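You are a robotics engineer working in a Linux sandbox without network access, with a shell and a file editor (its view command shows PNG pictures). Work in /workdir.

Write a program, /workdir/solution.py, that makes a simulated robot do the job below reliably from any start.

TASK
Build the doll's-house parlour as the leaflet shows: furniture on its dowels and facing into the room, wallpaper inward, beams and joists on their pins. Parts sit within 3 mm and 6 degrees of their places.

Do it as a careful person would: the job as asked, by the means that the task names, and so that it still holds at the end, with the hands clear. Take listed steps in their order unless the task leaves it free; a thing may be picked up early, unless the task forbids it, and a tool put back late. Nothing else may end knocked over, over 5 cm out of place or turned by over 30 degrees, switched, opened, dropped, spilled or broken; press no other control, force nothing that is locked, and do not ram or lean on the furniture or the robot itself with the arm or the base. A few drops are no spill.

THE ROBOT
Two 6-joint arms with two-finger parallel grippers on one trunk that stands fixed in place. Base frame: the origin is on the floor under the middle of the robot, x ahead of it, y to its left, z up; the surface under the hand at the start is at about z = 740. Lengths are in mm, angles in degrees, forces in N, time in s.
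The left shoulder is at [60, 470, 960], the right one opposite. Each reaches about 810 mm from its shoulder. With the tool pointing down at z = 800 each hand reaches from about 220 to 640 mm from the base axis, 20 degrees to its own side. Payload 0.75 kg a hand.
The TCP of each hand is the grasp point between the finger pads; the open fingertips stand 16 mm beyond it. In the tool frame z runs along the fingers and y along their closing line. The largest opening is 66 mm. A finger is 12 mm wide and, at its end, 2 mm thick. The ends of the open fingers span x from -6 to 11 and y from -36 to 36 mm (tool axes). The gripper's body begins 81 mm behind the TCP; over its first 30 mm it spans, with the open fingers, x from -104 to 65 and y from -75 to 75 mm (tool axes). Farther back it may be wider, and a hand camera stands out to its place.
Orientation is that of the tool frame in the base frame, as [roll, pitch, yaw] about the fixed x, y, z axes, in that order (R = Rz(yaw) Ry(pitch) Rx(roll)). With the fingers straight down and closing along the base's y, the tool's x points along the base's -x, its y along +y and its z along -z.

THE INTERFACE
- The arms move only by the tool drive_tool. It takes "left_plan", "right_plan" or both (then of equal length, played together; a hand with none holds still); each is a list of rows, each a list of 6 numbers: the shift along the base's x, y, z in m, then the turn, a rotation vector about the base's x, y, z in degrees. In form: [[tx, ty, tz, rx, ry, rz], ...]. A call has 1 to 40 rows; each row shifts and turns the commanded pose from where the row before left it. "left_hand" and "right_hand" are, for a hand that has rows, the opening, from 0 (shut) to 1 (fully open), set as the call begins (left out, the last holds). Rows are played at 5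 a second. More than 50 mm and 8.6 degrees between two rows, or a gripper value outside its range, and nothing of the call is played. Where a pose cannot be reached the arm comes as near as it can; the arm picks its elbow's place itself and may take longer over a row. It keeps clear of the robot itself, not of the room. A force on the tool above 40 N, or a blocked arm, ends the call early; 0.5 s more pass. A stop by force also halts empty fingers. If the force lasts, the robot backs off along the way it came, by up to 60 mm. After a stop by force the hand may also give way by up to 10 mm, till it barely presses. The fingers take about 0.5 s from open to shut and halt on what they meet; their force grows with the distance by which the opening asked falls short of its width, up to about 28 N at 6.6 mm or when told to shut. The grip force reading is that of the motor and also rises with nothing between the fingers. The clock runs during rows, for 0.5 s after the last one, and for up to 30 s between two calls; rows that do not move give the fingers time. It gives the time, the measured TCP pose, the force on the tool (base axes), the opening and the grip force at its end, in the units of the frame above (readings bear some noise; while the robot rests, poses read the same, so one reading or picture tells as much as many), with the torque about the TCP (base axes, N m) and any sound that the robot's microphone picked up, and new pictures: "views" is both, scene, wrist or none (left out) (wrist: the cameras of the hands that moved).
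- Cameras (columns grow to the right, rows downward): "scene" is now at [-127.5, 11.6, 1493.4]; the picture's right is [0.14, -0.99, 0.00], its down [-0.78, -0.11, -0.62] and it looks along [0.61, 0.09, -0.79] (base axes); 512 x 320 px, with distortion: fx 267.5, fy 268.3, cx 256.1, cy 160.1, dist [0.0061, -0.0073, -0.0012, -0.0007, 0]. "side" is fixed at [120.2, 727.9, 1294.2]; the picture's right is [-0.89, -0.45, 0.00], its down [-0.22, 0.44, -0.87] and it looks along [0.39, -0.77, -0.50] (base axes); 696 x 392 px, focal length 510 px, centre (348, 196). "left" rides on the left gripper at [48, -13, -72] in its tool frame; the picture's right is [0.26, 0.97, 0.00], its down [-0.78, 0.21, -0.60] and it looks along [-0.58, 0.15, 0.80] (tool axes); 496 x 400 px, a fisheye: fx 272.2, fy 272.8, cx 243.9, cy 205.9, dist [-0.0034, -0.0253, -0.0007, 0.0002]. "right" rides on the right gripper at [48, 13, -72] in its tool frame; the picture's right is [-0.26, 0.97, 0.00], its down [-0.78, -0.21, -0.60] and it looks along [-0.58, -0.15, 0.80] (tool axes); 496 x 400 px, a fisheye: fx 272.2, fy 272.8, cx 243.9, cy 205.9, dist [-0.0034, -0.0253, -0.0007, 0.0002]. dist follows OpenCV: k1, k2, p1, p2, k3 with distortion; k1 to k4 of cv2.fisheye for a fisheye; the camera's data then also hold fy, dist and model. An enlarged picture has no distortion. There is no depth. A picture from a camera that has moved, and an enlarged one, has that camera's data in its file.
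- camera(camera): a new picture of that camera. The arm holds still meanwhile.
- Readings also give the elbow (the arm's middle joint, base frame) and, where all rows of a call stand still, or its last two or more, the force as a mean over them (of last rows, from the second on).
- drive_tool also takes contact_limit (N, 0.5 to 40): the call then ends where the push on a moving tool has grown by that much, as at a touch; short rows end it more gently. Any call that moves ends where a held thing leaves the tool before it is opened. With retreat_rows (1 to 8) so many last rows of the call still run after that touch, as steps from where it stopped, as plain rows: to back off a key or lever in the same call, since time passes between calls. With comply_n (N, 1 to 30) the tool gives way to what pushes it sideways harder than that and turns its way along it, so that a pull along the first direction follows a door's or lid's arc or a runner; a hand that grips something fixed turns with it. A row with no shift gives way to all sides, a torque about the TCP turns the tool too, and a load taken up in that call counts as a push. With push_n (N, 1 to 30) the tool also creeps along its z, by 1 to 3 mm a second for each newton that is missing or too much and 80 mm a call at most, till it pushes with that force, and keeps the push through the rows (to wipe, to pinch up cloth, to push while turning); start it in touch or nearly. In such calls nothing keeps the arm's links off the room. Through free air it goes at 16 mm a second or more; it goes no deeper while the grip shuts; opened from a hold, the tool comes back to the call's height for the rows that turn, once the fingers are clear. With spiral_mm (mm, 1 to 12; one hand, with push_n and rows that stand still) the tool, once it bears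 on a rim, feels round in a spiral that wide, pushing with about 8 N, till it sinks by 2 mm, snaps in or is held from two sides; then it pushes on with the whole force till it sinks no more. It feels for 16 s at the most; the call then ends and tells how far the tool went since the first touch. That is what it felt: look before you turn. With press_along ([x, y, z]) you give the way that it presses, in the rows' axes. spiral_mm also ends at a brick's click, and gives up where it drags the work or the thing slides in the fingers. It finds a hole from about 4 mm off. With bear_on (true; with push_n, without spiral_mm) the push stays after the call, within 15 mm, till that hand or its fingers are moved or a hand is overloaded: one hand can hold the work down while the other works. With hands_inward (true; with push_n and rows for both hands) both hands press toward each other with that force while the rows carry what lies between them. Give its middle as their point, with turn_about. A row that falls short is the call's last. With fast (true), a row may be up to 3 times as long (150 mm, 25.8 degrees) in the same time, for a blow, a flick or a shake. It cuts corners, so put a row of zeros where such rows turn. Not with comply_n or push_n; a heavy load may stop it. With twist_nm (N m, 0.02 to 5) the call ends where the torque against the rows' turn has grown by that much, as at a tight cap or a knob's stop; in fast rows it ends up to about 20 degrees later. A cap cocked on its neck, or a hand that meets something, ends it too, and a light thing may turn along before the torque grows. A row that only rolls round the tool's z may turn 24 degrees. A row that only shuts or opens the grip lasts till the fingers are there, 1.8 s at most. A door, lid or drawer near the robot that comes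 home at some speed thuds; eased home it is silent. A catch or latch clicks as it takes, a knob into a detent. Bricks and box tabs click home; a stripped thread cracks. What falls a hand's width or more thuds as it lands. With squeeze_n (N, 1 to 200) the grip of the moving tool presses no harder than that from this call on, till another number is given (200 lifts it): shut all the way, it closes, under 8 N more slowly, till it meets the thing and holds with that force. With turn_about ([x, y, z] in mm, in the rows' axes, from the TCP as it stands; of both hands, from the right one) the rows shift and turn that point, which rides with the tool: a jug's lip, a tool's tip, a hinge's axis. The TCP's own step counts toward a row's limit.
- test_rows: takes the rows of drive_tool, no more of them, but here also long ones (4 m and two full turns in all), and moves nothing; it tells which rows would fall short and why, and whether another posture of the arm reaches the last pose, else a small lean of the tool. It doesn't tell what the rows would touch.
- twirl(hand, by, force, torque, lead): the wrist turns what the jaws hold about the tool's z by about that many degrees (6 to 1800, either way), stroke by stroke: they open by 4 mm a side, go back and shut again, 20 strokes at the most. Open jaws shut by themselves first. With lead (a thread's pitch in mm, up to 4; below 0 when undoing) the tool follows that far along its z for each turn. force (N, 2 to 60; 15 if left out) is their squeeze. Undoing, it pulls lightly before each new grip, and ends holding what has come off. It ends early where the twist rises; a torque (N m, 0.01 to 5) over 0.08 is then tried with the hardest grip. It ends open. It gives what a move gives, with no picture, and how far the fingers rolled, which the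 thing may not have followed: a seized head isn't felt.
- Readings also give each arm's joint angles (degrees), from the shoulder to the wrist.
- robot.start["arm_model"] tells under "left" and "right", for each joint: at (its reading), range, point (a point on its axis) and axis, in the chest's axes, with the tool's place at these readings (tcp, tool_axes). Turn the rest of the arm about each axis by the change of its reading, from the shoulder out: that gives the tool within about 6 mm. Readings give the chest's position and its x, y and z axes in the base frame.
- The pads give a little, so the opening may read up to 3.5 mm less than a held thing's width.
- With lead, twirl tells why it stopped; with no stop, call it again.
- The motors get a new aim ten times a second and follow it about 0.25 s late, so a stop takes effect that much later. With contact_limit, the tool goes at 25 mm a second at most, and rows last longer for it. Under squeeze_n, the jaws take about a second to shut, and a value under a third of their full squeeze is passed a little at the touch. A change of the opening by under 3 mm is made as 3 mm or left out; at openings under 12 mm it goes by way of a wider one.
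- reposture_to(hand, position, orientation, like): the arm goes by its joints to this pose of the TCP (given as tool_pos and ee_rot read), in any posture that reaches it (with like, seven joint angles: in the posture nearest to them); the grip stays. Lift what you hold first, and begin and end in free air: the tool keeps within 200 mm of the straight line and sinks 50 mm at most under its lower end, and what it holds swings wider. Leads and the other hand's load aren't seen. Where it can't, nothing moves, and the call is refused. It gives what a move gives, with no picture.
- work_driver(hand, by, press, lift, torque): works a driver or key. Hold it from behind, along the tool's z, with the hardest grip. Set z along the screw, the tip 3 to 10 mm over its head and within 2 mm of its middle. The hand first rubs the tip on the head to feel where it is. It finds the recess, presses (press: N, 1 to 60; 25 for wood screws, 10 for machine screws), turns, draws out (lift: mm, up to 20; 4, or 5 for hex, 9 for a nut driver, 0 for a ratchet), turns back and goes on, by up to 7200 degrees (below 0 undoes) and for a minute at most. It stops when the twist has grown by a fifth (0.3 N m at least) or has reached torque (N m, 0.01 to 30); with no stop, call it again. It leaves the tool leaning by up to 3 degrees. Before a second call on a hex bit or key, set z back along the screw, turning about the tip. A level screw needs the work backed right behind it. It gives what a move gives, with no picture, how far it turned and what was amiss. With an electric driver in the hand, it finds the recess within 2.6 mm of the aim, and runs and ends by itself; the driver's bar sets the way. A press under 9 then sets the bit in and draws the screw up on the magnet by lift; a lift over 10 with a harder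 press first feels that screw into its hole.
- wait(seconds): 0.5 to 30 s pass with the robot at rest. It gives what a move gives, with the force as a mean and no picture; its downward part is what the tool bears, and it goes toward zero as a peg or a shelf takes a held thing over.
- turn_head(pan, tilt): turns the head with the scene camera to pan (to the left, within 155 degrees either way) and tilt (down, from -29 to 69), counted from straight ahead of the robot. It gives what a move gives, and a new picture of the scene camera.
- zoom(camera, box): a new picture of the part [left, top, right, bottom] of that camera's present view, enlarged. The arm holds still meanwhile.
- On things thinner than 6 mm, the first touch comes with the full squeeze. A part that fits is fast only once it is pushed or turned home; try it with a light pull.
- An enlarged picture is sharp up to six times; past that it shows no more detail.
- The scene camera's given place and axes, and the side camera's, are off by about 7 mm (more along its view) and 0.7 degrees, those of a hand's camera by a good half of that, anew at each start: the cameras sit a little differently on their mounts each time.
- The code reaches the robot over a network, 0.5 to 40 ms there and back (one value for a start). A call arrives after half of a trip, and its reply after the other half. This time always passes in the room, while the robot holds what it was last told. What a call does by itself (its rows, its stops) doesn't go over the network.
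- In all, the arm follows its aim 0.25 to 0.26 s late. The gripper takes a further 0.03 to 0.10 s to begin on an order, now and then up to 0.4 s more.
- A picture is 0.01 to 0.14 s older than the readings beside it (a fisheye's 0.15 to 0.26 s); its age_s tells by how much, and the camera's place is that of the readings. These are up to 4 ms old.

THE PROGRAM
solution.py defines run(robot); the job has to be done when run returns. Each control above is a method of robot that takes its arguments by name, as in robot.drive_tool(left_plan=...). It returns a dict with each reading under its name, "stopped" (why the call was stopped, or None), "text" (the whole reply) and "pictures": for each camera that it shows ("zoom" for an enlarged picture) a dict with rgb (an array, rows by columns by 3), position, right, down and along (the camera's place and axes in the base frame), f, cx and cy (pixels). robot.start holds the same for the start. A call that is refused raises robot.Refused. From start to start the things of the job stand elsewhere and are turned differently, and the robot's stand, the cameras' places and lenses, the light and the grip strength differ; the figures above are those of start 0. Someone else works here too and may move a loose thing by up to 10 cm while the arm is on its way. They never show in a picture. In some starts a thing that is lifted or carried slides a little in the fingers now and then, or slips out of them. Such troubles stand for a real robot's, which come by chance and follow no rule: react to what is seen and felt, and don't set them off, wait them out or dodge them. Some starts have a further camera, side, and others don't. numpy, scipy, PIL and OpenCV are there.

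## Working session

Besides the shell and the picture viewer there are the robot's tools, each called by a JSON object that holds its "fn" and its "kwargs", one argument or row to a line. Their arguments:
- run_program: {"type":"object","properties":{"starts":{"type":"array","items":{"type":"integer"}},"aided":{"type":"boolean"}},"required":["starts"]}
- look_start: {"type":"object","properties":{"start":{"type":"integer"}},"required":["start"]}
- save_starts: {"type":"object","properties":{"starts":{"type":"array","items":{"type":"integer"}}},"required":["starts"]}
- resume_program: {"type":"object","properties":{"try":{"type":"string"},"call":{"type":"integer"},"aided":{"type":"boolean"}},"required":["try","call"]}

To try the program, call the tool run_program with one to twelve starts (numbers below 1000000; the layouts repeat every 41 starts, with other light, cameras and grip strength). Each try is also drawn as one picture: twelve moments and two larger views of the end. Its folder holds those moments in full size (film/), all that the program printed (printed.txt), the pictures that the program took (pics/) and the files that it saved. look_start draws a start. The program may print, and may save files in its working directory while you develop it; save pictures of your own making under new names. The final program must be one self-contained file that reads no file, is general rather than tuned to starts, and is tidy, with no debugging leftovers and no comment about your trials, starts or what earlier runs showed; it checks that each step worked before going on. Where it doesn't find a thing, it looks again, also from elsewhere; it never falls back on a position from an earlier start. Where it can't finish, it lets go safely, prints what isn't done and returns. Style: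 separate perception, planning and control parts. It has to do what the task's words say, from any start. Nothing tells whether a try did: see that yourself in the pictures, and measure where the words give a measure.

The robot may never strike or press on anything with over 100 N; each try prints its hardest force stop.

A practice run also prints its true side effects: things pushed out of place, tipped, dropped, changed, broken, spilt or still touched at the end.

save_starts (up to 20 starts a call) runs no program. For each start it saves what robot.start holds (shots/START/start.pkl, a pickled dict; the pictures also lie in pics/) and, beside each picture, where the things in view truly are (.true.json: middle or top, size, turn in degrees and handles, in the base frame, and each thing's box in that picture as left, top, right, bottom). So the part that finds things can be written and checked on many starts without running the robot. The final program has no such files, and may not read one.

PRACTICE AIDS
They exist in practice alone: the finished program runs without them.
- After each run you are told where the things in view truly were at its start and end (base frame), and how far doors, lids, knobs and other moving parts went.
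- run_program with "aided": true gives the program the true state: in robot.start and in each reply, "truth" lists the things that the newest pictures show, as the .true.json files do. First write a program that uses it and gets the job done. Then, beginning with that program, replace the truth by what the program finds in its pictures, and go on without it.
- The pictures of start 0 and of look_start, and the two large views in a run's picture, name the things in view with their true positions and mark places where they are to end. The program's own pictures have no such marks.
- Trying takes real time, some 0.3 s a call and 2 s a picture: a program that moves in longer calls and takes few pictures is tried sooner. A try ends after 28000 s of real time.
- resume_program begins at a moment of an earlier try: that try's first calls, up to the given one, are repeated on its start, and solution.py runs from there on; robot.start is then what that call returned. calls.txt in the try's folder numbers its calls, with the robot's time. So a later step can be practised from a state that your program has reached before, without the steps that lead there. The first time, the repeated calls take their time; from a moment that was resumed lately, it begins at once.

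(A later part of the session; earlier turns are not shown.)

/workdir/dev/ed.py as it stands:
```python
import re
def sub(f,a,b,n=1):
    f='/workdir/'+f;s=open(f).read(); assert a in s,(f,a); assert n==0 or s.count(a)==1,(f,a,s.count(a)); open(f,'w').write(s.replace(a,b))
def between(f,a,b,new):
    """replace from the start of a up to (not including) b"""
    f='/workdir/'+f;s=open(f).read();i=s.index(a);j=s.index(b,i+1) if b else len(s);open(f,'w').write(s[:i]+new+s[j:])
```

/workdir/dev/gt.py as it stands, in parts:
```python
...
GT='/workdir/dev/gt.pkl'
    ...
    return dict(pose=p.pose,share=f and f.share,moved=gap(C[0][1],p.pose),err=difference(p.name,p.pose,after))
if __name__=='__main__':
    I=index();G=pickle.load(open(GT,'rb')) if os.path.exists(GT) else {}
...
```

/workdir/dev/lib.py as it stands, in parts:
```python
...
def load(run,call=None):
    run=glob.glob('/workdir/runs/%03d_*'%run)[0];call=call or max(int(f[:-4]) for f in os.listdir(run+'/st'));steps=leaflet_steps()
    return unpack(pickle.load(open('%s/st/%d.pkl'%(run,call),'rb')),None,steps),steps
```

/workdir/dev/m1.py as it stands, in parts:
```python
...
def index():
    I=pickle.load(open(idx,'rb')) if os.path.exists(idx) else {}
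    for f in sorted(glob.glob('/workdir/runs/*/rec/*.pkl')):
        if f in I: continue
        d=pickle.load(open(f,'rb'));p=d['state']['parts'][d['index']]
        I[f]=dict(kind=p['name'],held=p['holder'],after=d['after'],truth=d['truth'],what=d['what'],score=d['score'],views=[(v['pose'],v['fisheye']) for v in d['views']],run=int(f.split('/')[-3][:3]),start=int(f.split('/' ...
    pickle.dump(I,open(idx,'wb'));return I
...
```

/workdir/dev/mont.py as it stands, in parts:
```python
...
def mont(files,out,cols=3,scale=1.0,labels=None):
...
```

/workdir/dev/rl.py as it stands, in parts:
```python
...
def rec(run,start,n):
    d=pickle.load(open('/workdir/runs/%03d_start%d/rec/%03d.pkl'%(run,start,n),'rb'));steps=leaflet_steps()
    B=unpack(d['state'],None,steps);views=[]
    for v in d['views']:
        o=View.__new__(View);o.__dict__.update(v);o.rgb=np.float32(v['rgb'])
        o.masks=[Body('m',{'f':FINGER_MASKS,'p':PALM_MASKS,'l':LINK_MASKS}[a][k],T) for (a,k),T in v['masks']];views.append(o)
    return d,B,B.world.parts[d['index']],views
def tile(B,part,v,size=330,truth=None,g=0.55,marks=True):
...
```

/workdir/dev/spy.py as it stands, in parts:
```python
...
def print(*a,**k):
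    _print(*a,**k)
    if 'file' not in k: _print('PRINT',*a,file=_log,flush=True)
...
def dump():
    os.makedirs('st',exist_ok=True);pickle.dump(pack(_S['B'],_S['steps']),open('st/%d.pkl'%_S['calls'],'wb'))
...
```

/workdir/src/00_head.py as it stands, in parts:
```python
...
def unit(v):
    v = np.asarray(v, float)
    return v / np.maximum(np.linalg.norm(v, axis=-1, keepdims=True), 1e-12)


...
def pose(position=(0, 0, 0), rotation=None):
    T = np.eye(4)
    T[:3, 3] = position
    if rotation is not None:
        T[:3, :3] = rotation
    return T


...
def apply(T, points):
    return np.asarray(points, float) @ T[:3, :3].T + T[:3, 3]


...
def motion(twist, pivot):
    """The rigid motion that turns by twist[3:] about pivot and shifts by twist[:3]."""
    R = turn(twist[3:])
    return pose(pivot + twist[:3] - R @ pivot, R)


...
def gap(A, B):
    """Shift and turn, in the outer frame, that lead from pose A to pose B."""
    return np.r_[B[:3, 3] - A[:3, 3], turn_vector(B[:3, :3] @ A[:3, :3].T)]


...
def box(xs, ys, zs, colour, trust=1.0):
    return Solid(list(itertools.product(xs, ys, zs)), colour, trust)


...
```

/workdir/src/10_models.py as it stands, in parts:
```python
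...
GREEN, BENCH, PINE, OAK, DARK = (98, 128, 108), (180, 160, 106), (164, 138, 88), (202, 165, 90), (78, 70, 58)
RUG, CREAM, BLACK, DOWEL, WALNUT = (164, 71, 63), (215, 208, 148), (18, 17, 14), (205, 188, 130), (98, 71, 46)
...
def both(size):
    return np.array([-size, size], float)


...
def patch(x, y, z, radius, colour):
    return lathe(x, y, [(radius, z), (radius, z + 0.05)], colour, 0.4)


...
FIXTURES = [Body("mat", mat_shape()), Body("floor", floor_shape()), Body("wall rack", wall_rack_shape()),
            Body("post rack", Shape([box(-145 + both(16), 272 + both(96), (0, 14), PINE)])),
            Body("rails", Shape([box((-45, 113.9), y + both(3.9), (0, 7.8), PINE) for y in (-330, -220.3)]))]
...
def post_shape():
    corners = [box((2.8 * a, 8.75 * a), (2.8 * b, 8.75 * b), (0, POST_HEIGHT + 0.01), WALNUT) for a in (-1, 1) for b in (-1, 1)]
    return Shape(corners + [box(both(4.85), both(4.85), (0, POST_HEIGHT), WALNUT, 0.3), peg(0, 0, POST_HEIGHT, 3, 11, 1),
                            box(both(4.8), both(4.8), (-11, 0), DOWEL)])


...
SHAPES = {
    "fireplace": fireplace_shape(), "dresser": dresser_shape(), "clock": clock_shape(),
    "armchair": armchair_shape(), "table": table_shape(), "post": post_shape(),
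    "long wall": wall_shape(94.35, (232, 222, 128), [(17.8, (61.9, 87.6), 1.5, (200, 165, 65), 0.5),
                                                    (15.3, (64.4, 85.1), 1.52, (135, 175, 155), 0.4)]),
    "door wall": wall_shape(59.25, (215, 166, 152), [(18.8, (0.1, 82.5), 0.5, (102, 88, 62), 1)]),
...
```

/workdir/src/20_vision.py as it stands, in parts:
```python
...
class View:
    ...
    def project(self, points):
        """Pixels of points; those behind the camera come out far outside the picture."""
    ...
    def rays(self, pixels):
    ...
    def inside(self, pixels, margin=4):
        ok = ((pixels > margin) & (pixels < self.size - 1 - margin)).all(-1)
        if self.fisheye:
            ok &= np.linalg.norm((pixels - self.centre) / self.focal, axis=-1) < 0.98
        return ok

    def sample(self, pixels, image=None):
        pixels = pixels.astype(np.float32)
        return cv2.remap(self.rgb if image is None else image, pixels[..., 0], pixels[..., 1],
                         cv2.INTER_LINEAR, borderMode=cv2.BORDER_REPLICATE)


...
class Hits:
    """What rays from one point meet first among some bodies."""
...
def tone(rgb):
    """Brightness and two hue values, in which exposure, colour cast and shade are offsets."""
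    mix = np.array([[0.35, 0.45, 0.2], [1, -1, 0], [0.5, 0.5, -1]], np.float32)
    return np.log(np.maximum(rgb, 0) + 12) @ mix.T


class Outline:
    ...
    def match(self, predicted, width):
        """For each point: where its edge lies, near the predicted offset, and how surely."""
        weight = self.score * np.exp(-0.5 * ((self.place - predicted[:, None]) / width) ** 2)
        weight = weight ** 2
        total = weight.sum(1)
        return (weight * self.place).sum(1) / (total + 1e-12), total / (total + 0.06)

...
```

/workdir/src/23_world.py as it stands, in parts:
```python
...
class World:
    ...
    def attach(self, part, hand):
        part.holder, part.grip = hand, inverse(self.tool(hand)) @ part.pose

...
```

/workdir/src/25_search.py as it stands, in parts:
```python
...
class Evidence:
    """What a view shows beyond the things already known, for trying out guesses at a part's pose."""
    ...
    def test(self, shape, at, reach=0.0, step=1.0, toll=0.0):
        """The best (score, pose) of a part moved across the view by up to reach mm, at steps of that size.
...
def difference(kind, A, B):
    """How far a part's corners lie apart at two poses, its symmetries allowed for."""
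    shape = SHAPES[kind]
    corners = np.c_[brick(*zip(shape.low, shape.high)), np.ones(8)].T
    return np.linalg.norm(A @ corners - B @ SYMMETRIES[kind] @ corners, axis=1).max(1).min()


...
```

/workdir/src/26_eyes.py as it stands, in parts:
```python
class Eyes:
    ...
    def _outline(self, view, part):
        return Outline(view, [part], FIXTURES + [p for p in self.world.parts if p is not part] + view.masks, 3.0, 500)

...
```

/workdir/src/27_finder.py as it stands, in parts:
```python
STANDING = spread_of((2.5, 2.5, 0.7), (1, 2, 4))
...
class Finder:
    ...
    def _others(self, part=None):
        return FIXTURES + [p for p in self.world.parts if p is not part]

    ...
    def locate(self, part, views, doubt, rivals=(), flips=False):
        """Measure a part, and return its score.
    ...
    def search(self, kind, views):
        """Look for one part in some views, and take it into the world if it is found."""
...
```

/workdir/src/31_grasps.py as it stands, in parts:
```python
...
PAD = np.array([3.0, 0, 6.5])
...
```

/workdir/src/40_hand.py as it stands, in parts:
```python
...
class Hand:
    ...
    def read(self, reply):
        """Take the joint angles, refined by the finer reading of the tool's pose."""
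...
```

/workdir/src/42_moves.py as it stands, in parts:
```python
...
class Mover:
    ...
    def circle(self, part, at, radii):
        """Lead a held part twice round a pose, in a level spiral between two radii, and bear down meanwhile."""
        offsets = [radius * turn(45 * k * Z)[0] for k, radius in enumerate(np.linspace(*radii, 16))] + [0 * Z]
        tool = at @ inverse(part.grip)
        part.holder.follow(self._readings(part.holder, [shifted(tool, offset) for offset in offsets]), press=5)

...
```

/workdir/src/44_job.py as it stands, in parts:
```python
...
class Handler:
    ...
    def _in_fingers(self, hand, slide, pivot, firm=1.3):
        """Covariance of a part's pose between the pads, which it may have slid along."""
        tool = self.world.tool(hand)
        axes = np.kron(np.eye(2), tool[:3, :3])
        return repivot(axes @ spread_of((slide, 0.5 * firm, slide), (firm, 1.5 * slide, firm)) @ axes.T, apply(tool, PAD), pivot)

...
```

View /workdir/v/a.png

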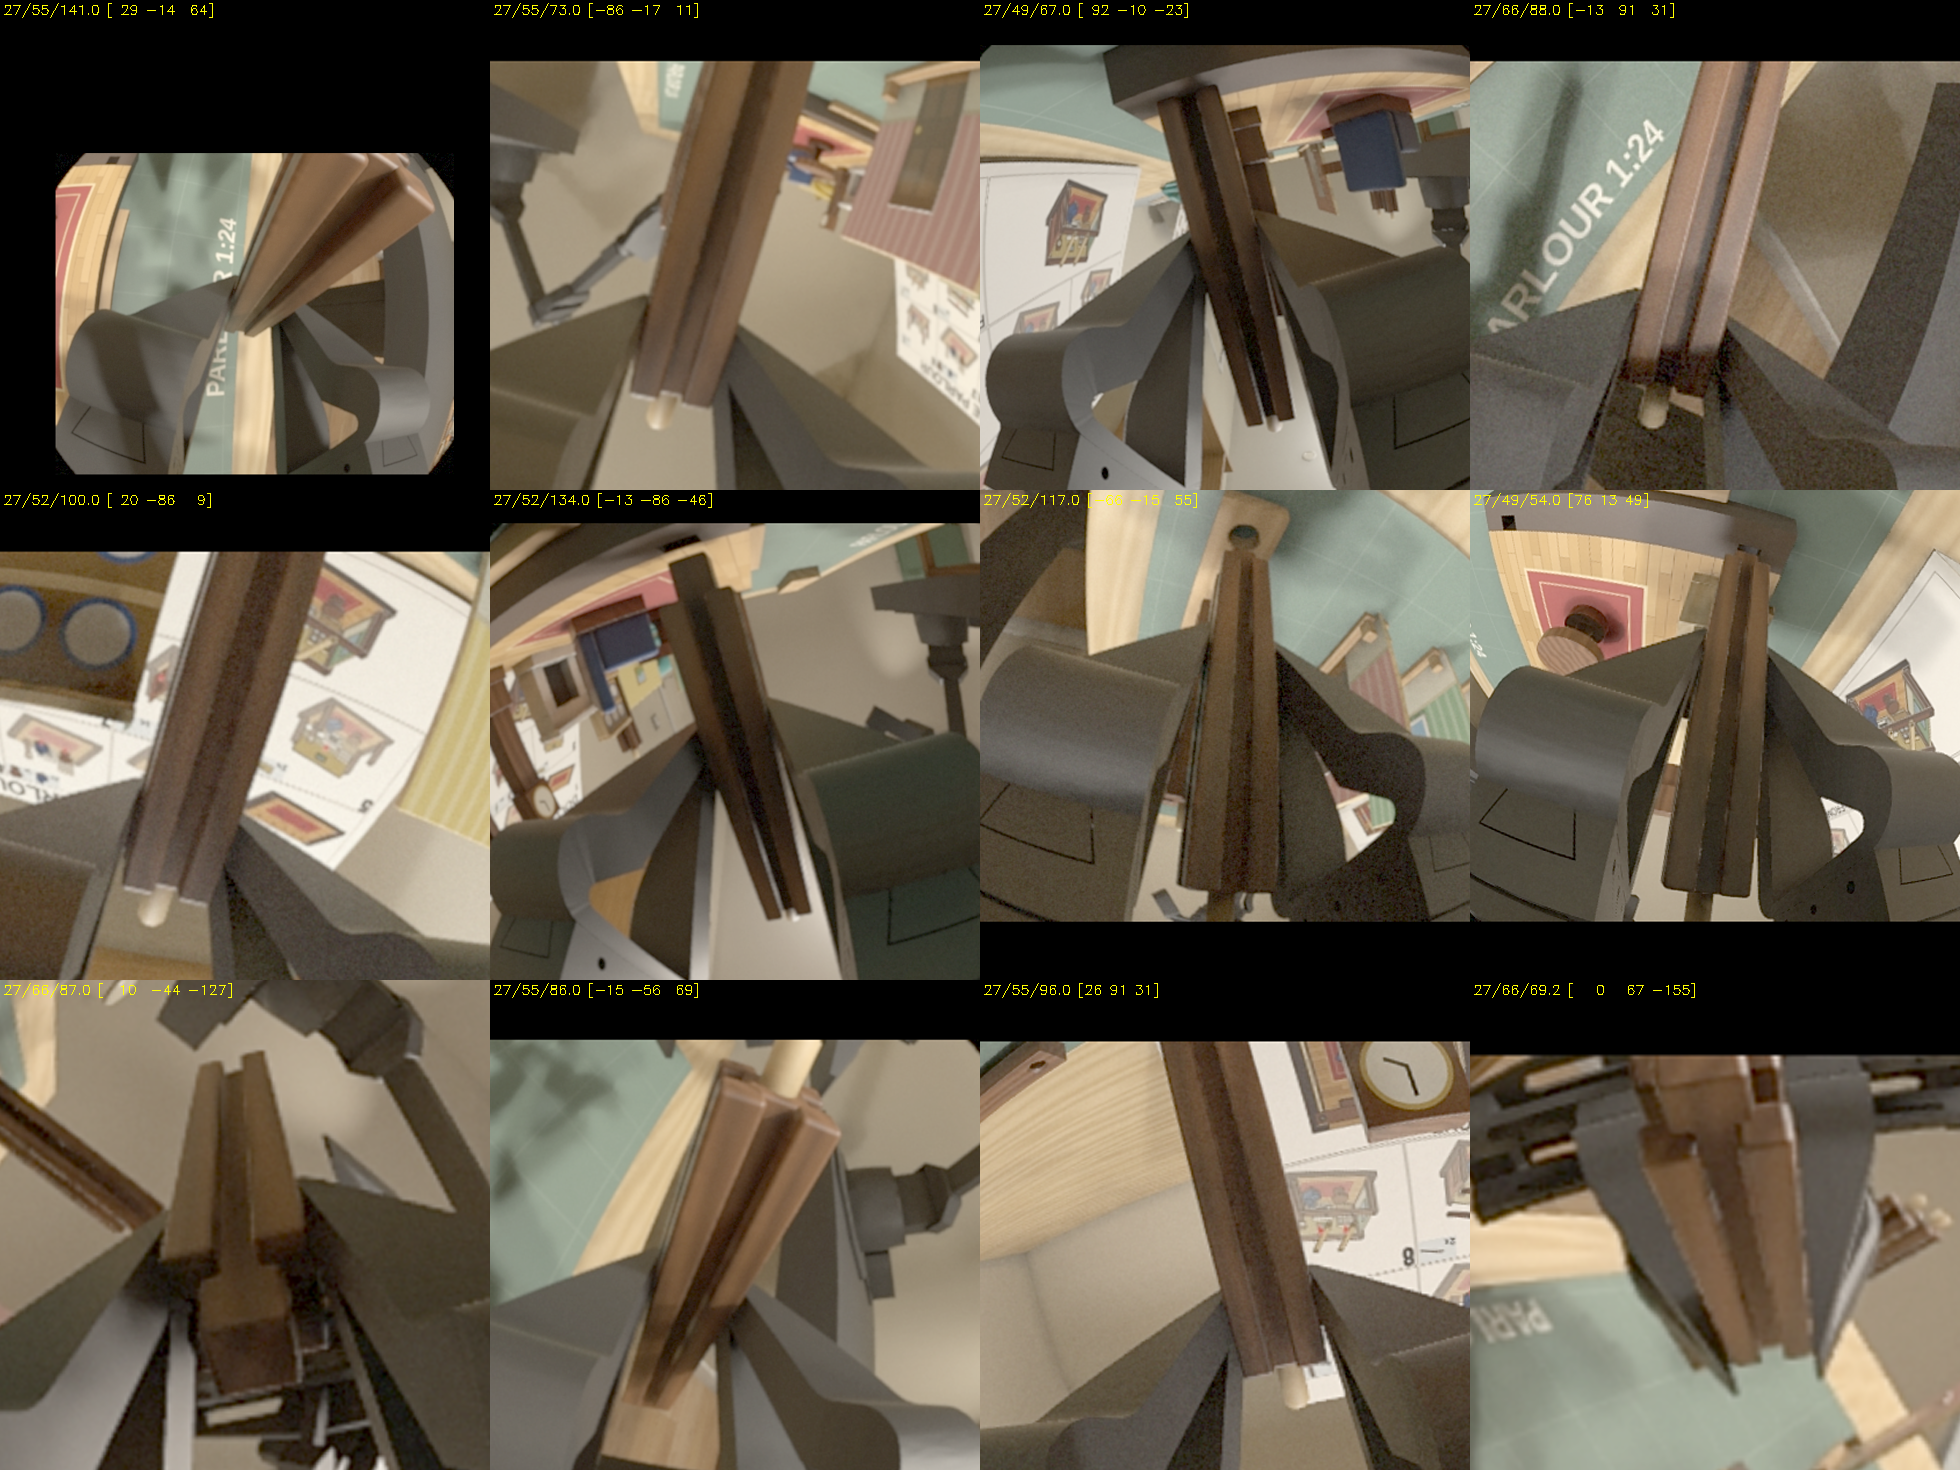

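```bash
cd /workdir/dev; python3 - <<'E'
from ed import *
sub('src/10_models.py',"box(both(4.8), both(4.8), (-11, 0), DOWEL)","box(both(4.8), both(4.8), (-11, 0), WALNUT)")
E
cat > m2.py <<'E'
# tone residuals of faces at the true poses
from gt import *
I=index();G=pickle.load(open(GT,'rb'));rows=[]
for f,e in I.items():
    g=G.get(f)
    if not g or not g['share']: continue
    d,B,p,views=rec(e['run'],e['start'],e['n']);p.pose=g['pose']
    for vi,v in enumerate(views):
        bodies=[p]+B.finder._others(p)+v.masks
        grid=np.stack(np.meshgrid(*[np.arange(0.5,n,3) for n in v.size]),-1);H=Hits(bodies,v.pose[:3,3],v.rays(grid.reshape(-1,2)))
        T=tone(v.sample(grid,cv2.GaussianBlur(v.rgb,(0,0),1.0))).reshape(-1,3);ok=v.inside(grid.reshape(-1,2))
        mat=(H.albedo==GREEN).all(1)&(H.normal[:,2]>.9)&ok;fx=(H.body>0)&(H.trust>0)&ok
        mis=T-tone(H.colour)
        if fx.sum()<50: continue
        tint=np.median(mis[mat if mat.sum()>130 else fx],0)
        key=np.where((H.body==0)&ok,H.face,-1).reshape(grid.shape[:2]).astype(np.float32)
        pure=((cv2.erode(key,np.ones((2,2)))==cv2.dilate(key,np.ones((2,2))))&(key>=0)).ravel()
        for face in np.unique(H.face[pure]):
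            m=pure&(H.face==face)
            if m.sum()>=6:
                r=T[m]-tone(H.albedo[m])-tint
                rows.append((e['kind'],e['start'],e['n'],vi,v.fisheye,bool(e['held']),np.linalg.norm(p.middle-v.pose[:3,3]),p.shape.owner[face],face,H.normal[m][0],m.sum(),np.median(r,0),r.std(0),tint,mat.sum(),np.median(T[m],0)))
pickle.dump(rows,open('m2.pkl','wb'))
E
time OMP_NUM_THREADS=1 python3 m2.py; cat > m3.py <<'E'
from lib import *
R=pickle.load(open('m2.pkl','rb'))
for kind in SHAPES:
  for name,sel in (('close',lambda r:r[4] and r[6]<140),('far',lambda r:r[4] and r[6]>=140),('head',lambda r:not r[4])):
    out=[]
    for on,os_ in (('up',lambda n:n[2]>.7),('side',lambda n:abs(n[2])<=.7),('down',lambda n:n[2]<-.7)):
        x=[r for r in R if r[0]==kind and sel(r) and os_(r[9]) and r[10]>12]
        if len(x)>3:
            m=np.array([r[11] for r in x]);out.append('%s n%d L%s h%s sd%s'%(on,len(x),np.percentile(m[:,0],[5,50,95]).round(2),np.median(m[:,1:],0).round(2),m[:,1:].std(0).round(2)))
    print(kind[:6],name,' | '.join(out))
for s in (49,52,55,66):
    for fe in (0,1):
        t=np.array([r[13] for r in R if r[1]==s and r[4]==fe and r[14]>130]);print(s,fe,t.mean(0),t.std(0))
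E
python3 m3.py | sed 's/  */ /g; s/\[ /[/g; s/ \]/]/g'
```

```text
firepl close up n55 L[-1.8 -0.8 0.11] h[-0.01 -0.01] sd[0.03 0.04] | side n251 L[-1.69 -0.88 -0.27] h[0.03 0.06] sd[0.07 0.09]
firepl far up n38 L[-1.28 -0.24 0.11] h[-0.01 -0.01] sd[0.03 0.04] | side n51 L[-1.49 -0.83 0.14] h[0.03 0.13] sd[0.06 0.08]
firepl head up n23 L[-1.5 -0.16 0.39] h[-0. -0.02] sd[0.02 0.03] | side n51 L[-1.04 -0.65 -0.15] h[0.09 0.12] sd[0.07 0.06]
dresse close up n34 L[-0.52 -0.1 0.12] h[-0.02 -0.05] sd[0.03 0.09] | side n170 L[-1.22 -0.48 0.17] h[0.02 0.04] sd[0.06 0.11] | down n5 L[-1.58 -1.2 -1.04] h[0.12 0.11] sd[0.04 0.02]
dresse far up n9 L[-0.18 0.09 0.19] h[-0.04 -0.03] sd[0.03 0.05] | side n34 L[-1.09 -0.71 -0.37] h[0.09 0.14] sd[0.06 0.12]
dresse head up n14 L[-0.35 -0.05 0.29] h[0.02 0.02] sd[0.01 0.02] | side n35 L[-0.96 -0.65 -0.11] h[0.14 0.24] sd[0.07 0.11]
clock close up n22 L[0.16 0.21 0.27] h[-0.01 -0.06] sd[0.04 0.05] | side n135 L[-1.05 -0.8 -0.24] h[-0.01 0.09] sd[0.1 0.11]
clock far side n47 L[-0.71 -0.4 -0.16] h[0.02 0.08] sd[0.04 0.08]
clock head up n22 L[-0.14 0.28 0.54] h[-0.01 -0.03] sd[0.02 0.03] | side n36 L[-0.7 -0.38 -0.15] h[0.05 0.12] sd[0.09 0.11]
armcha close up n56 L[-1.59 -0.37 -0.06] h[0. 0.06] sd[0.09 0.15] | side n98 L[-1.31 -0.97 -0.21] h[0.05 0.11] sd[0.09 0.16]
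armcha far up n16 L[-0.19 -0.06 0.16] h[-0.02 0.01] sd[0.05 0.07] | side n32 L[-1.42 -0.76 -0.35] h[0.09 0.11] sd[0.09 0.17]
armcha head up n26 L[-0.52 -0.01 0.21] h[-0.02 0.01] sd[0.02 0.03] | side n34 L[-0.74 -0.45 -0.18] h[0.02 0.07] sd[0.1 0.12]
table close up n48 L[-1.48 -0.08 0.33] h[-0.13 -0.19] sd[0.08 0.13] | side n64 L[-1.24 -0.91 -0.42] h[-0.05 0.01] sd[0.09 0.13]
table far up n24 L[-1.34 -0.24 0.09] h[-0.08 -0.08] sd[0.08 0.13]
table head up n10 L[-0.88 -0.1 0.15] h[-0.01 0.01] sd[0.03 0.08]
post close up n73 L[-0.21 0.27 0.56] h[-0.15 -0.23] sd[0.08 0.11] | side n455 L[-1.49 -0.86 -0.22] h[-0.04 -0.05] sd[0.08 0.12] | down n4 L[-0.88 -0.67 -0.5] h[-0.1 -0.04] sd[0.02 0.05]
post far up n13 L[0.23 0.39 0.68] h[-0.19 -0.3] sd[0.03 0.03] | side n140 L[-1.16 -0.61 0.08] h[-0.03 0.01] sd[0.06 0.09]
post head up n4 L[0.02 0.28 0.3] h[-0.01 -0.01] sd[0.02 0.02] | side n168 L[-1.2 -0.58 0.15] h[-0.04 -0.01] sd[0.07 0.09]
long w close 
long w far up n8 L[-0.14 0.12 0.21] h[-0.03 -0.06] sd[0.02 0.02] | side n59 L[-1.33 -0.62 -0.21] h[0.06 0.11] sd[0.09 0.17]
long w head side n53 L[-0.7 -0.35 -0.17] h[0.03 0.1] sd[0.03 0.05]
door w close up n17 L[-1.24 -0.63 0.14] h[0.02 0.05] sd[0.02 0.03] | side n52 L[-0.93 -0.29 0.5] h[0.01 0.12] sd[0.05 0.07]
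door w far up n8 L[-0.72 -0.28 0.14] h[0.02 0.01] sd[0.05 0.06] | side n58 L[-0.92 -0.43 0.26] h[0.05 0.15] sd[0.09 0.11]
door w head side n51 L[-0.74 -0.15 0.37] h[0.01 0.11] sd[0.06 0.1]
window close up n5 L[-1.28 -0.95 0.04] h[-0.09 -0.14] sd[0.06 0.14] | side n14 L[-1.16 -0.76 -0.26] h[0.17 0.28] sd[0.14 0.23]
window far up n9 L[-0.67 -0.56 -0.3] h[-0.03 -0.04] sd[0.02 0.02] | side n36 L[-1.27 -0.9 -0.42] h[0.13 0.29] sd[0.07 0.11]
window head side n26 L[-0.89 -0.59 -0.39] h[0.04 0.1] sd[0.08 0.13]
beam close up n32 L[-0.93 0.23 0.56] h[-0.14 -0.19] sd[0.08 0.13] | side n8 L[-1.43 -1.32 -0.54] h[-0.1 -0.13] sd[0.04 0.09]
beam far up n21 L[-0.04 0.18 0.37] h[-0.03 -0.09] sd[0.05 0.06] | side n14 L[-0.67 -0.59 -0.47] h[0.01 0.07] sd[0.03 0.03]
beam head up n30 L[0.08 0.31 0.67] h[-0.02 -0.04] sd[0.02 0.02] | side n30 L[-0.66 -0.33 0.16] h[-0.04 0.02] sd[0.05 0.06]
joist close up n90 L[-1.53 -0.32 0.43] h[-0.02 -0.02] sd[0.07 0.09] | side n47 L[-1.22 -0.84 -0.58] h[0.06 0.12] sd[0.07 0.09]
joist far up n34 L[-0.12 0.13 0.25] h[-0.03 -0.03] sd[0.03 0.04] | side n36 L[-0.89 -0.42 -0.33] h[0.04 0.1] sd[0.03 0.02]
joist head up n27 L[-0.93 0.06 0.93] h[0.01 0.01] sd[0.04 0.07] | side n10 L[-0.9 -0.69 -0.59] h[-0.01 0.05] sd[0.02 0.03]
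49 0 [-0.36 0.1 0.03] [0.16 0.01 0.02]
49 1 [-0.17 0.12 0.05] [0.17 0.02 0.02]
52 0 [-0.23 0.08 0.07] [0.16 0.01 0.01]
52 1 [-0.16 0.14 0.09] [0.2 0.02 0.03]
55 0 [-0.32 0.08 0.05] [0.14 0.01 0.01]
55 1 [-0.16 0.15 0.1] [0.12 0.03 0.04]
66 0 [-0.27 0.13 0.1] [0.08 0.01 0.01]
66 1 [-0.15 0.15 0.1] [0.1 0.02 0.02]
real	0m56.105s
user	0m54.883s
sys	0m0.776s
```

```bash
cd /workdir/dev; cat > bench.py <<'E'
# bench.py TAG [kinds...] : perturb the true poses and run locate
from gt import *
from multiprocessing import Pool
if os.path.exists('/workdir/dev/patch.py') and not os.environ.get('NOPATCH'): exec(open('/workdir/dev/patch.py').read())
I=index();G=pickle.load(open(GT,'rb'))
def setup(f,mode):
    e=I[f];d,B,p,views=rec(e['run'],e['start'],e['n']);true=G[f]['pose'];rng=np.random.default_rng(e['n']*7+e['start']+mode)
    if p.holder:
        tool=B.world.tool(p.holder);pad=apply(tool,PAD);A=tool[:3,:3]
        tw=np.r_[A@(rng.normal(size=3)*(0.8,0.4,0.8)),A@(rng.normal(size=3)*(0.7,1.2,0.7))]
        if mode==1:
            dn=-Z+A[:,1]*A[2,1];k=rng.integers(3)
            tw+=-np.r_[dn*rng.uniform(3,9)*(k!=1),A[:,1]*rng.uniform(5,18)*rng.choice([-1,1])*(k!=0)]
        p.pose=motion(tw,pad)@true;B.world.attach(p,p.holder)
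    else:
        p.pose=motion(rng.normal(size=6)*(1.3,1.3,0.4,0.5,0.5,2)*(1+mode*0.7),apply(true,p.shape.middle))@true
    return d,B,p,views,true
def run_one(d,B,p,views):
    if 'bench_locate' in globals(): return bench_locate(d,B,p,views)
    if p.holder:
        tool=B.world.tool(p.holder);slide=2
        rivals=[motion(np.r_[back*tool[:3,2]-drop*Z,angle*tool[:3,1]],apply(tool,PAD))@p.pose for angle in (0,-8,8,-17,17,-28,28) for back,drop in ((0,0),(6,0),(0,5),(0,10))][1:]
        return B.finder.locate(p,views,B.handler._in_fingers(p.holder,slide,p.middle),rivals)
    return B.finder.locate(p,views,STANDING,flips=True)
def one(a):
    f,mode=a;d,B,p,views,true=setup(f,mode);e0=difference(p.name,p.pose,true);t=time.time();s=run_one(d,B,p,views)
    return dict(f=f,mode=mode,kind=p.name,held=bool(p.holder),nv=len(views),e0=e0,err=difference(p.name,p.pose,true),score=s,pose=p.pose,t=time.time()-t)
def report(R):
    def line(x):
        e=np.array([r['err'] for r in x]);return 'n%3d med %.1f p75 %.1f p90 %.1f >3:%2d >6:%2d'%(len(x),*np.percentile(e,[50,75,90]),(e>3).sum(),(e>6).sum()) if len(x) else ''
    for kind in SHAPES:
        x=[r for r in R if r['kind']==kind]
        if x: print('%-11s'%kind,' | '.join(line([r for r in x if r['mode']==m]) for m in (0,1)))
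    for name,sel in (('free',lambda r:not r['held']),('held2',lambda r:r['held'] and r['nv']<3),('held3',lambda r:r['held'] and r['nv']>2)):
        print('%-11s'%name,' | '.join(line([r for r in R if sel(r) and r['mode']==m]) for m in (0,1)))
    print('time',np.mean([r['t'] for r in R]))
if __name__=='__main__':
    kinds=sys.argv[2:];fs=[f for f,e in I.items() if G.get(f) and G[f]['share'] and (not kinds or any(k in e['kind'] for k in kinds))]
    fs=fs[::int(os.environ.get('STEP',2))]
    with Pool(2) as P: R=P.map(one,[(f,m) for f in fs for m in (0,1)],4)
    pickle.dump(R,open('/workdir/dev/bench_%s.pkl'%sys.argv[1],'wb'));report(R)
E
time OMP_NUM_THREADS=1 python3 bench.py base
```

```text
fireplace   n 24 med 0.6 p75 2.2 p90 2.9 >3: 2 >6: 1 | n 24 med 0.6 p75 1.7 p90 2.8 >3: 3 >6: 1
dresser     n 16 med 0.8 p75 1.4 p90 2.0 >3: 1 >6: 1 | n 16 med 0.7 p75 2.2 p90 2.8 >3: 1 >6: 1
clock       n 18 med 0.6 p75 1.0 p90 1.8 >3: 1 >6: 0 | n 18 med 0.6 p75 1.0 p90 1.8 >3: 0 >6: 0
armchair    n 15 med 0.4 p75 0.6 p90 1.3 >3: 0 >6: 0 | n 15 med 0.7 p75 1.1 p90 2.0 >3: 0 >6: 0
table       n 13 med 0.6 p75 1.2 p90 2.1 >3: 0 >6: 0 | n 13 med 1.4 p75 3.2 p90 5.0 >3: 4 >6: 1
post        n 69 med 1.4 p75 2.5 p90 3.5 >3:10 >6: 4 | n 69 med 2.5 p75 4.7 p90 8.8 >3:27 >6:11
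long wall   n 10 med 0.8 p75 1.1 p90 1.4 >3: 0 >6: 0 | n 10 med 0.7 p75 0.9 p90 1.3 >3: 0 >6: 0
door wall   n 13 med 0.8 p75 1.4 p90 2.9 >3: 2 >6: 0 | n 13 med 1.3 p75 1.7 p90 3.0 >3: 2 >6: 0
window wall n  6 med 1.7 p75 2.6 p90 3.3 >3: 1 >6: 0 | n  6 med 1.1 p75 1.6 p90 2.2 >3: 0 >6: 0
beam        n 15 med 0.6 p75 1.2 p90 1.8 >3: 1 >6: 0 | n 15 med 0.7 p75 1.3 p90 1.6 >3: 0 >6: 0
joist       n 26 med 1.0 p75 1.3 p90 2.1 >3: 2 >6: 0 | n 26 med 1.6 p75 6.0 p90 7.2 >3: 8 >6: 7
free        n 49 med 0.5 p75 0.9 p90 1.6 >3: 2 >6: 0 | n 49 med 0.6 p75 1.0 p90 2.3 >3: 4 >6: 1
held2       n 62 med 1.2 p75 2.5 p90 3.9 >3:11 >6: 4 | n 62 med 2.0 p75 3.4 p90 10.1 >3:17 >6: 8
held3       n114 med 0.9 p75 1.8 p90 2.5 >3: 7 >6: 2 | n114 med 1.1 p75 2.6 p90 6.3 >3:24 >6:12
time 0.9005255768034193
real	3m24.047s
user	6m41.873s
sys	0m0.943s
```

```bash
cd /workdir/dev; cat > m4.py <<'E'
# signed residuals of silhouette edges at the true poses
from bench import *
rows=[]
for f,e in list(I.items()):
    g=G.get(f)
    if not g or not g['share'] or (len(sys.argv)>1 and e['kind'] not in sys.argv[1:]): continue
    d,B,p,views=rec(e['run'],e['start'],e['n']);p.pose=g['pose']
    for v in views:
        o=B.eyes._outline(v,p)
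        if len(o)<8: continue
        o.search(4);pl,su=o.match(np.zeros(len(o)),1.5)
        h=[Hits([p],v.pose[:3,3],v.rays(o.pixels+k*o.across)).body==0 for k in (-1.5,1.5)]
        sil=h[0]^h[1];sg=np.where(h[0],1,-1);sc=v.focal[0]/o.distance
        E=p.shape.edges[o.source[:,0].astype(int)];ray=unit(o.points-v.pose[:3,3])@p.pose[:3,:3]
        n1,n2=p.shape.planes[E[:,2],:3],p.shape.planes[E[:,3],:3];t=unit(np.cross(n1,n2));rp=unit(ray-(ray*t).sum(1)[:,None]*t)
        diag=np.minimum(np.abs((rp*n1).sum(1)),np.abs((rp*n2).sum(1)))
        for k in np.flatnonzero(sil&(su>.5)): rows.append((list(SHAPES).index(p.name),v.fisheye,sc[k],pl[k]*sg[k],diag[k],o.step[k,0]*sg[k],p.shape.owner[E[k,2]]))
R=np.array(rows)
for i,kind in enumerate(SHAPES):
    out=[]
    for name,m in (('head',R[:,1]==0),('<2',(R[:,1]==1)&(R[:,2]<2)),('2-3',(R[:,1]==1)&(R[:,2]>2)&(R[:,2]<3)),('>3',(R[:,1]==1)&(R[:,2]>3))):
        x=R[m&(R[:,0]==i)]
        if len(x)>30: out.append('%s sc%.1f %.2f/%.2f px'%(name,x[:,2].mean(),np.median(x[x[:,4]<.3,3]),np.median(x[x[:,4]>=.3,3])))
    if out: print(kind,' | '.join(out))
E
time OMP_NUM_THREADS=1 python3 m4.py
```

```text
fireplace head sc1.3 -0.11/0.06 px | <2 sc1.4 -0.06/0.07 px | 2-3 sc2.6 -0.06/-0.18 px | >3 sc3.4 -0.13/-0.16 px
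dresser head sc1.3 -0.10/-0.05 px | <2 sc1.4 0.03/-0.15 px | 2-3 sc2.6 0.01/-0.16 px | >3 sc3.3 0.07/-0.50 px
clock head sc1.2 -0.02/-0.06 px | <2 sc1.4 0.03/0.01 px | 2-3 sc2.5 0.14/0.05 px | >3 sc4.1 -0.12/-0.37 px
armchair head sc1.2 -0.09/-0.04 px | <2 sc1.4 -0.08/0.06 px | 2-3 sc2.5 -0.01/0.24 px | >3 sc3.2 0.09/0.09 px
table head sc1.3 -0.15/0.06 px | <2 sc1.5 0.02/0.07 px | 2-3 sc2.5 0.15/0.11 px | >3 sc3.2 0.08/-0.14 px
post head sc1.4 -0.08/-0.18 px | <2 sc1.4 -0.09/-0.30 px | 2-3 sc2.5 -0.02/-0.20 px | >3 sc3.4 -0.19/-0.21 px
long wall head sc1.3 0.10/-0.03 px | <2 sc1.4 -0.13/-0.28 px | 2-3 sc2.5 -0.63/0.17 px | >3 sc3.5 -0.45/nan px
door wall head sc1.3 -0.07/-0.04 px | <2 sc1.3 -0.09/-0.19 px | 2-3 sc2.4 0.18/-0.78 px | >3 sc4.1 0.18/-0.02 px
window wall head sc1.3 0.03/0.11 px | <2 sc1.3 0.28/-0.19 px | 2-3 sc2.4 -0.74/-0.84 px | >3 sc3.9 -0.64/-1.08 px
beam head sc1.3 -0.00/-0.08 px | <2 sc1.4 -0.07/-0.12 px | 2-3 sc2.4 -0.10/0.28 px | >3 sc5.2 -0.71/0.39 px
joist head sc1.3 -0.21/0.00 px | <2 sc1.5 0.17/0.03 px | 2-3 sc2.4 0.10/0.30 px | >3 sc5.2 -0.08/0.03 px
numpy/_core/fromnumeric.py:3860: RuntimeWarning: Mean of empty slice.
  return _methods._mean(a, axis=axis, dtype=dtype,
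numpy/_core/_methods.py:144: RuntimeWarning: invalid value encountered in scalar divide
  ret = ret.dtype.type(ret / rcount)

real	0m13.067s
user	0m12.530s
sys	0m0.420s
```

```bash
cd /workdir/dev; cat > bv.py <<'E'
# bv.py TAG kind mode thr [skip]: show the failures
from bench import *
R=pickle.load(open('/workdir/dev/bench_%s.pkl'%sys.argv[1],'rb'))
X=[r for r in R if (sys.argv[2]=='all' or sys.argv[2] in r['kind']) and str(r['mode']) in sys.argv[3] and r['err']>float(sys.argv[4])];X.sort(key=lambda r:-r['err'])
ims=[];labs=[];sk=int(sys.argv[5]) if len(sys.argv)>5 else 0
for r in X[sk:sk+6]:
    d,B,p,views,true=setup(r['f'],r['mode']);e=I[r['f']]
    ev=[Evidence(v,B.finder._others(p)) for v in views]
    print(e['start'],e['n'],r['mode'],'e0 %.1f err %.1f'%(r['e0'],r['err']),'true',np.array([x.test(p.shape,true)[0] for x in ev]),'got',np.array([x.test(p.shape,r['pose'])[0] for x in ev]),gap(true,r['pose']).round(1),d['truth']['age'])
    for k in range(3):
        if k>=len(views): ims.append(np.zeros((330,330,3),np.uint8));labs.append('');continue
        p.pose=r['pose'];v=views[k]
        px=np.clip(v.project(apply(p.pose,p.shape.points)),0,v.size);c=(px.min(0)+px.max(0))/2;h=max(np.ptp(px,axis=0).max()/2*1.25+10,40);s=330/(2*h)
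        im=tile(B,p,v);p.pose=true;o=B.eyes._outline(v,p)
        for q in o.pixels[::2]: cv2.circle(im,tuple(np.rint(((q-c)*s+165)*4).astype(int)),2,(255,200,0),-1,cv2.LINE_AA,2)
        ims.append(im);labs.append('%d/%d %.0f'%(e['start'],e['n'],r['err']) if k==0 else '')
mont(ims,'/workdir/v/a.png',6,1,labs)
E
OMP_NUM_THREADS=1 python3 bv.py base post 01 3
```

```text
66 76 0 e0 4.7 err 65.0 true [0.3 0. ] got [0.5 0. ] [ 57.5   7.    9.2   3.7 -29.7   0.1] 0
55 74 1 e0 26.0 err 60.5 true [0.55 0.  ] got [0.56 0.  ] [ 51.7   5.6  16.6   3.2 -29.2  -0.2] 0
66 76 1 e0 27.1 err 58.2 true [0.3 0. ] got [0.52 0.  ] [ 49.7   3.8  15.8   2.9 -26.5  -3.3] 0
55 93 1 e0 21.2 err 21.2 true [0.35 0.   0.52] got [0.28 0.   0.12] [ 18.9  -2.    1.4  -0.5 -10.2   0. ] 0
66 89 1 e0 24.2 err 13.0 true [0.48 0.  ] got [0.38 0.  ] [-7.5 -0.4  7.8 -0.5  7.4 -3.4] 0
55 152 1 e0 11.2 err 11.7 true [0.43 0.32] got [0.49 0.25] [-0.   1.3  7.5  4.4  1.2  1.3] 0
```

View /workdir/v/a.png

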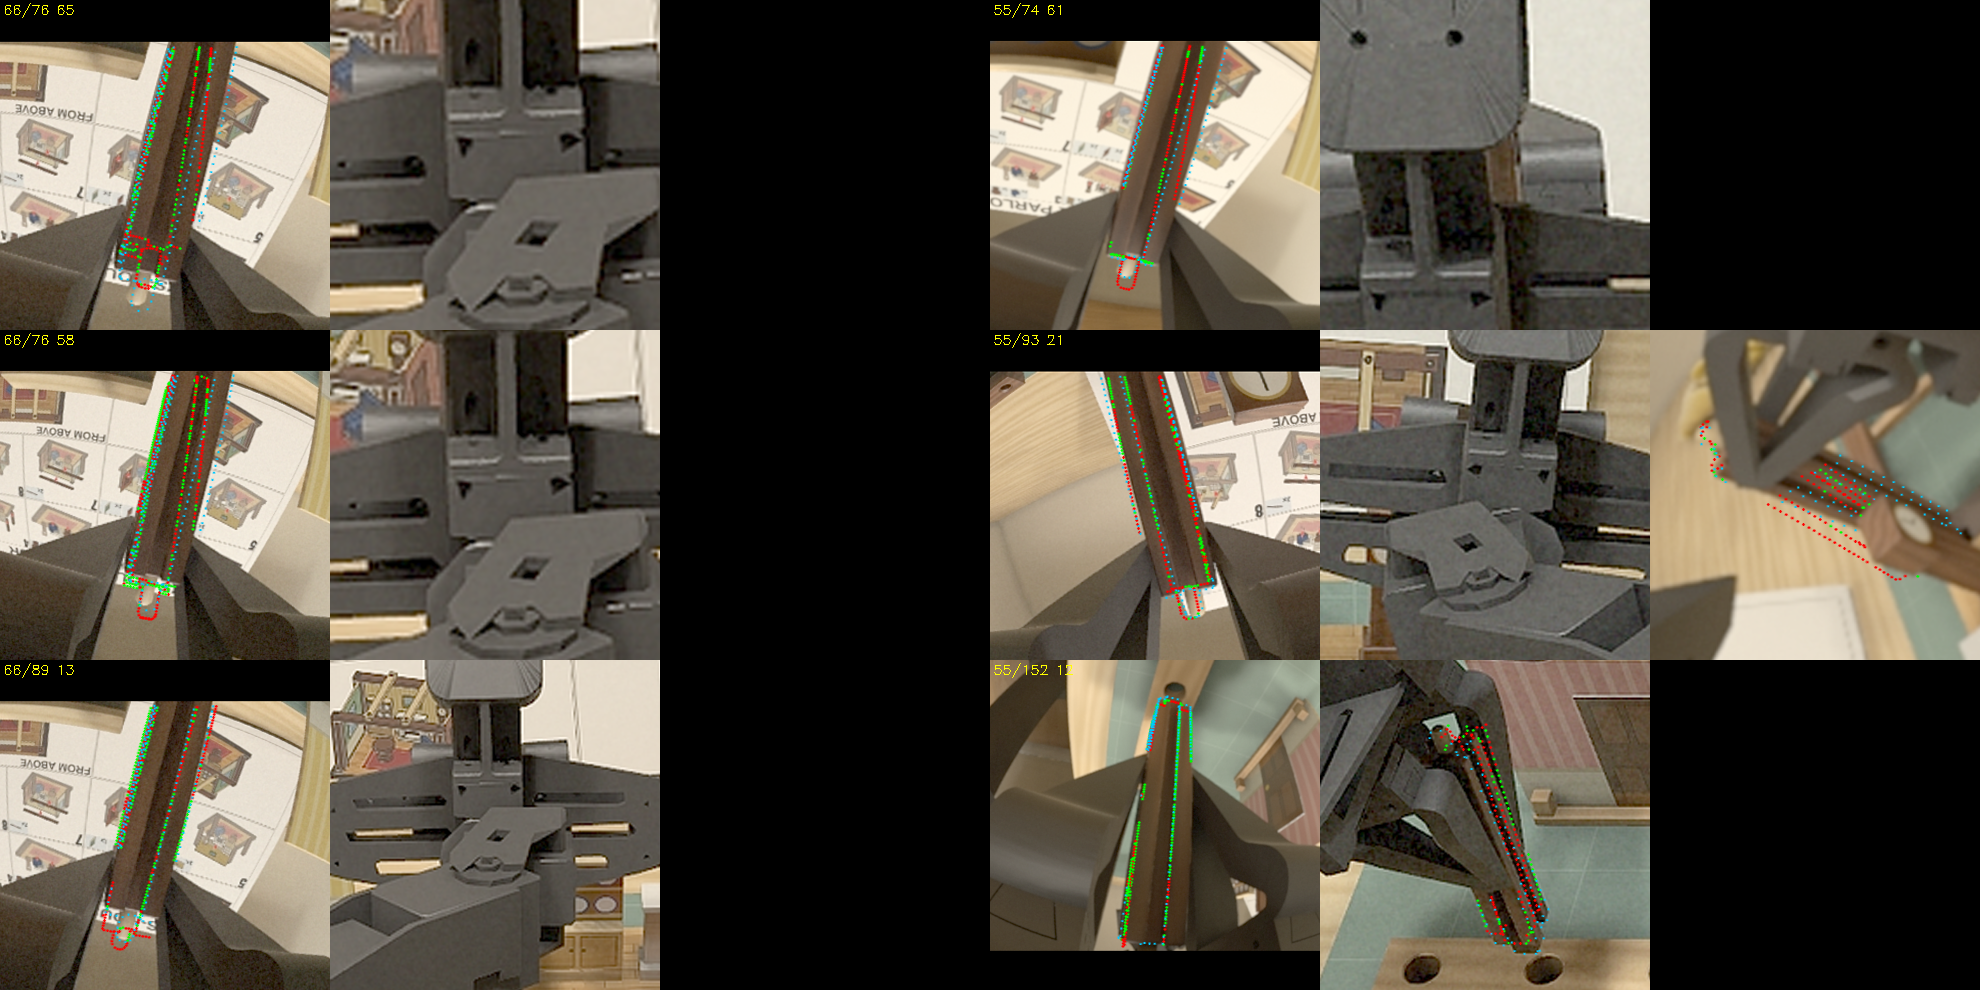

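```bash
cd /workdir/dev; cat > m5.py <<'E'
# training data for the edge score: raw samples about each peak
from bench import *
def tint_of(v,bodies):
    grid=np.stack(np.meshgrid(*[np.arange(6,n,9.0) for n in v.size]),-1);px=grid.reshape(-1,2);H=Hits(bodies,v.pose[:3,3],v.rays(px))
    mis=tone(v.sample(grid)).reshape(-1,3)-tone(H.colour);ok=v.inside(px)&(H.trust>0)&(H.body>=0)
    mat=ok&(H.albedo==GREEN).all(1)
    return np.median(mis[mat],0) if mat.sum()>20 else np.median(mis[ok],0) if ok.sum()>20 else np.array([-.15,.12,.07])
def collect(f):
    e=I[f];g=G[f];d,B,p,views=rec(e['run'],e['start'],e['n']);p.pose=g['pose'];out=[]
    for vi,v in enumerate(views):
        bodies=[p]+B.finder._others(p)+v.masks;o=B.eyes._outline(v,p)
        if len(o)<8: continue
        tint=tint_of(v,bodies);off=np.arange(-18,18.1,.5);grid=o.pixels[:,None]+off[:,None]*o.across[:,None];al=o.across[:,None,::-1]*(1,-1)
        prof=np.stack([v.sample(grid+k*al) for k in (-3,-1.5,0,1.5,3)],1).astype(np.float16)
        H=Hits(bodies,v.pose[:3,3],v.rays(o.pixels+np.array([-4,-2.6,-.5,.5,2.6,4])[:,None,None]*o.across).reshape(-1,2)if 0 else v.rays((o.pixels+np.array([-4,-2.6,-.5,.5,2.6,4])[:,None,None]*o.across).reshape(-1,2)))
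        n=len(o);out.append(dict(kind=p.name,start=e['start'],n=e['n'],vi=vi,fish=v.fisheye,tint=tint,prof=prof,inside=v.inside(grid,1),albedo=H.albedo.reshape(6,n,3).astype(np.float32),normal=H.normal.reshape(6,n,3).astype(np.float32),
            body=H.body.reshape(6,n),nfix=len(FIXTURES),step=o.step,trust=o.trust,scale=v.focal[0]/o.distance,edge=o.source[:,0],line=o.is_line))
    return out
if __name__=='__main__':
    fs=[f for f in I if G.get(f) and G[f]['share'] and G[f]['share']>.42 and I[f]['truth']['age']<=1]
    with Pool(2) as P: D=sum(P.map(collect,fs,4),[])
    pickle.dump(D,open('m5.pkl','wb'));print(len(fs),len(D),sum(len(x['step']) for x in D))
E
time OMP_NUM_THREADS=1 python3 m5.py; ls -la m5.pkl
```

```text
429 1007 232476
-rw-r--r-- 1 agent agent 582699903 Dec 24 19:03 m5.pkl
real	0m14.335s
user	0m24.286s
sys	0m2.073s
```

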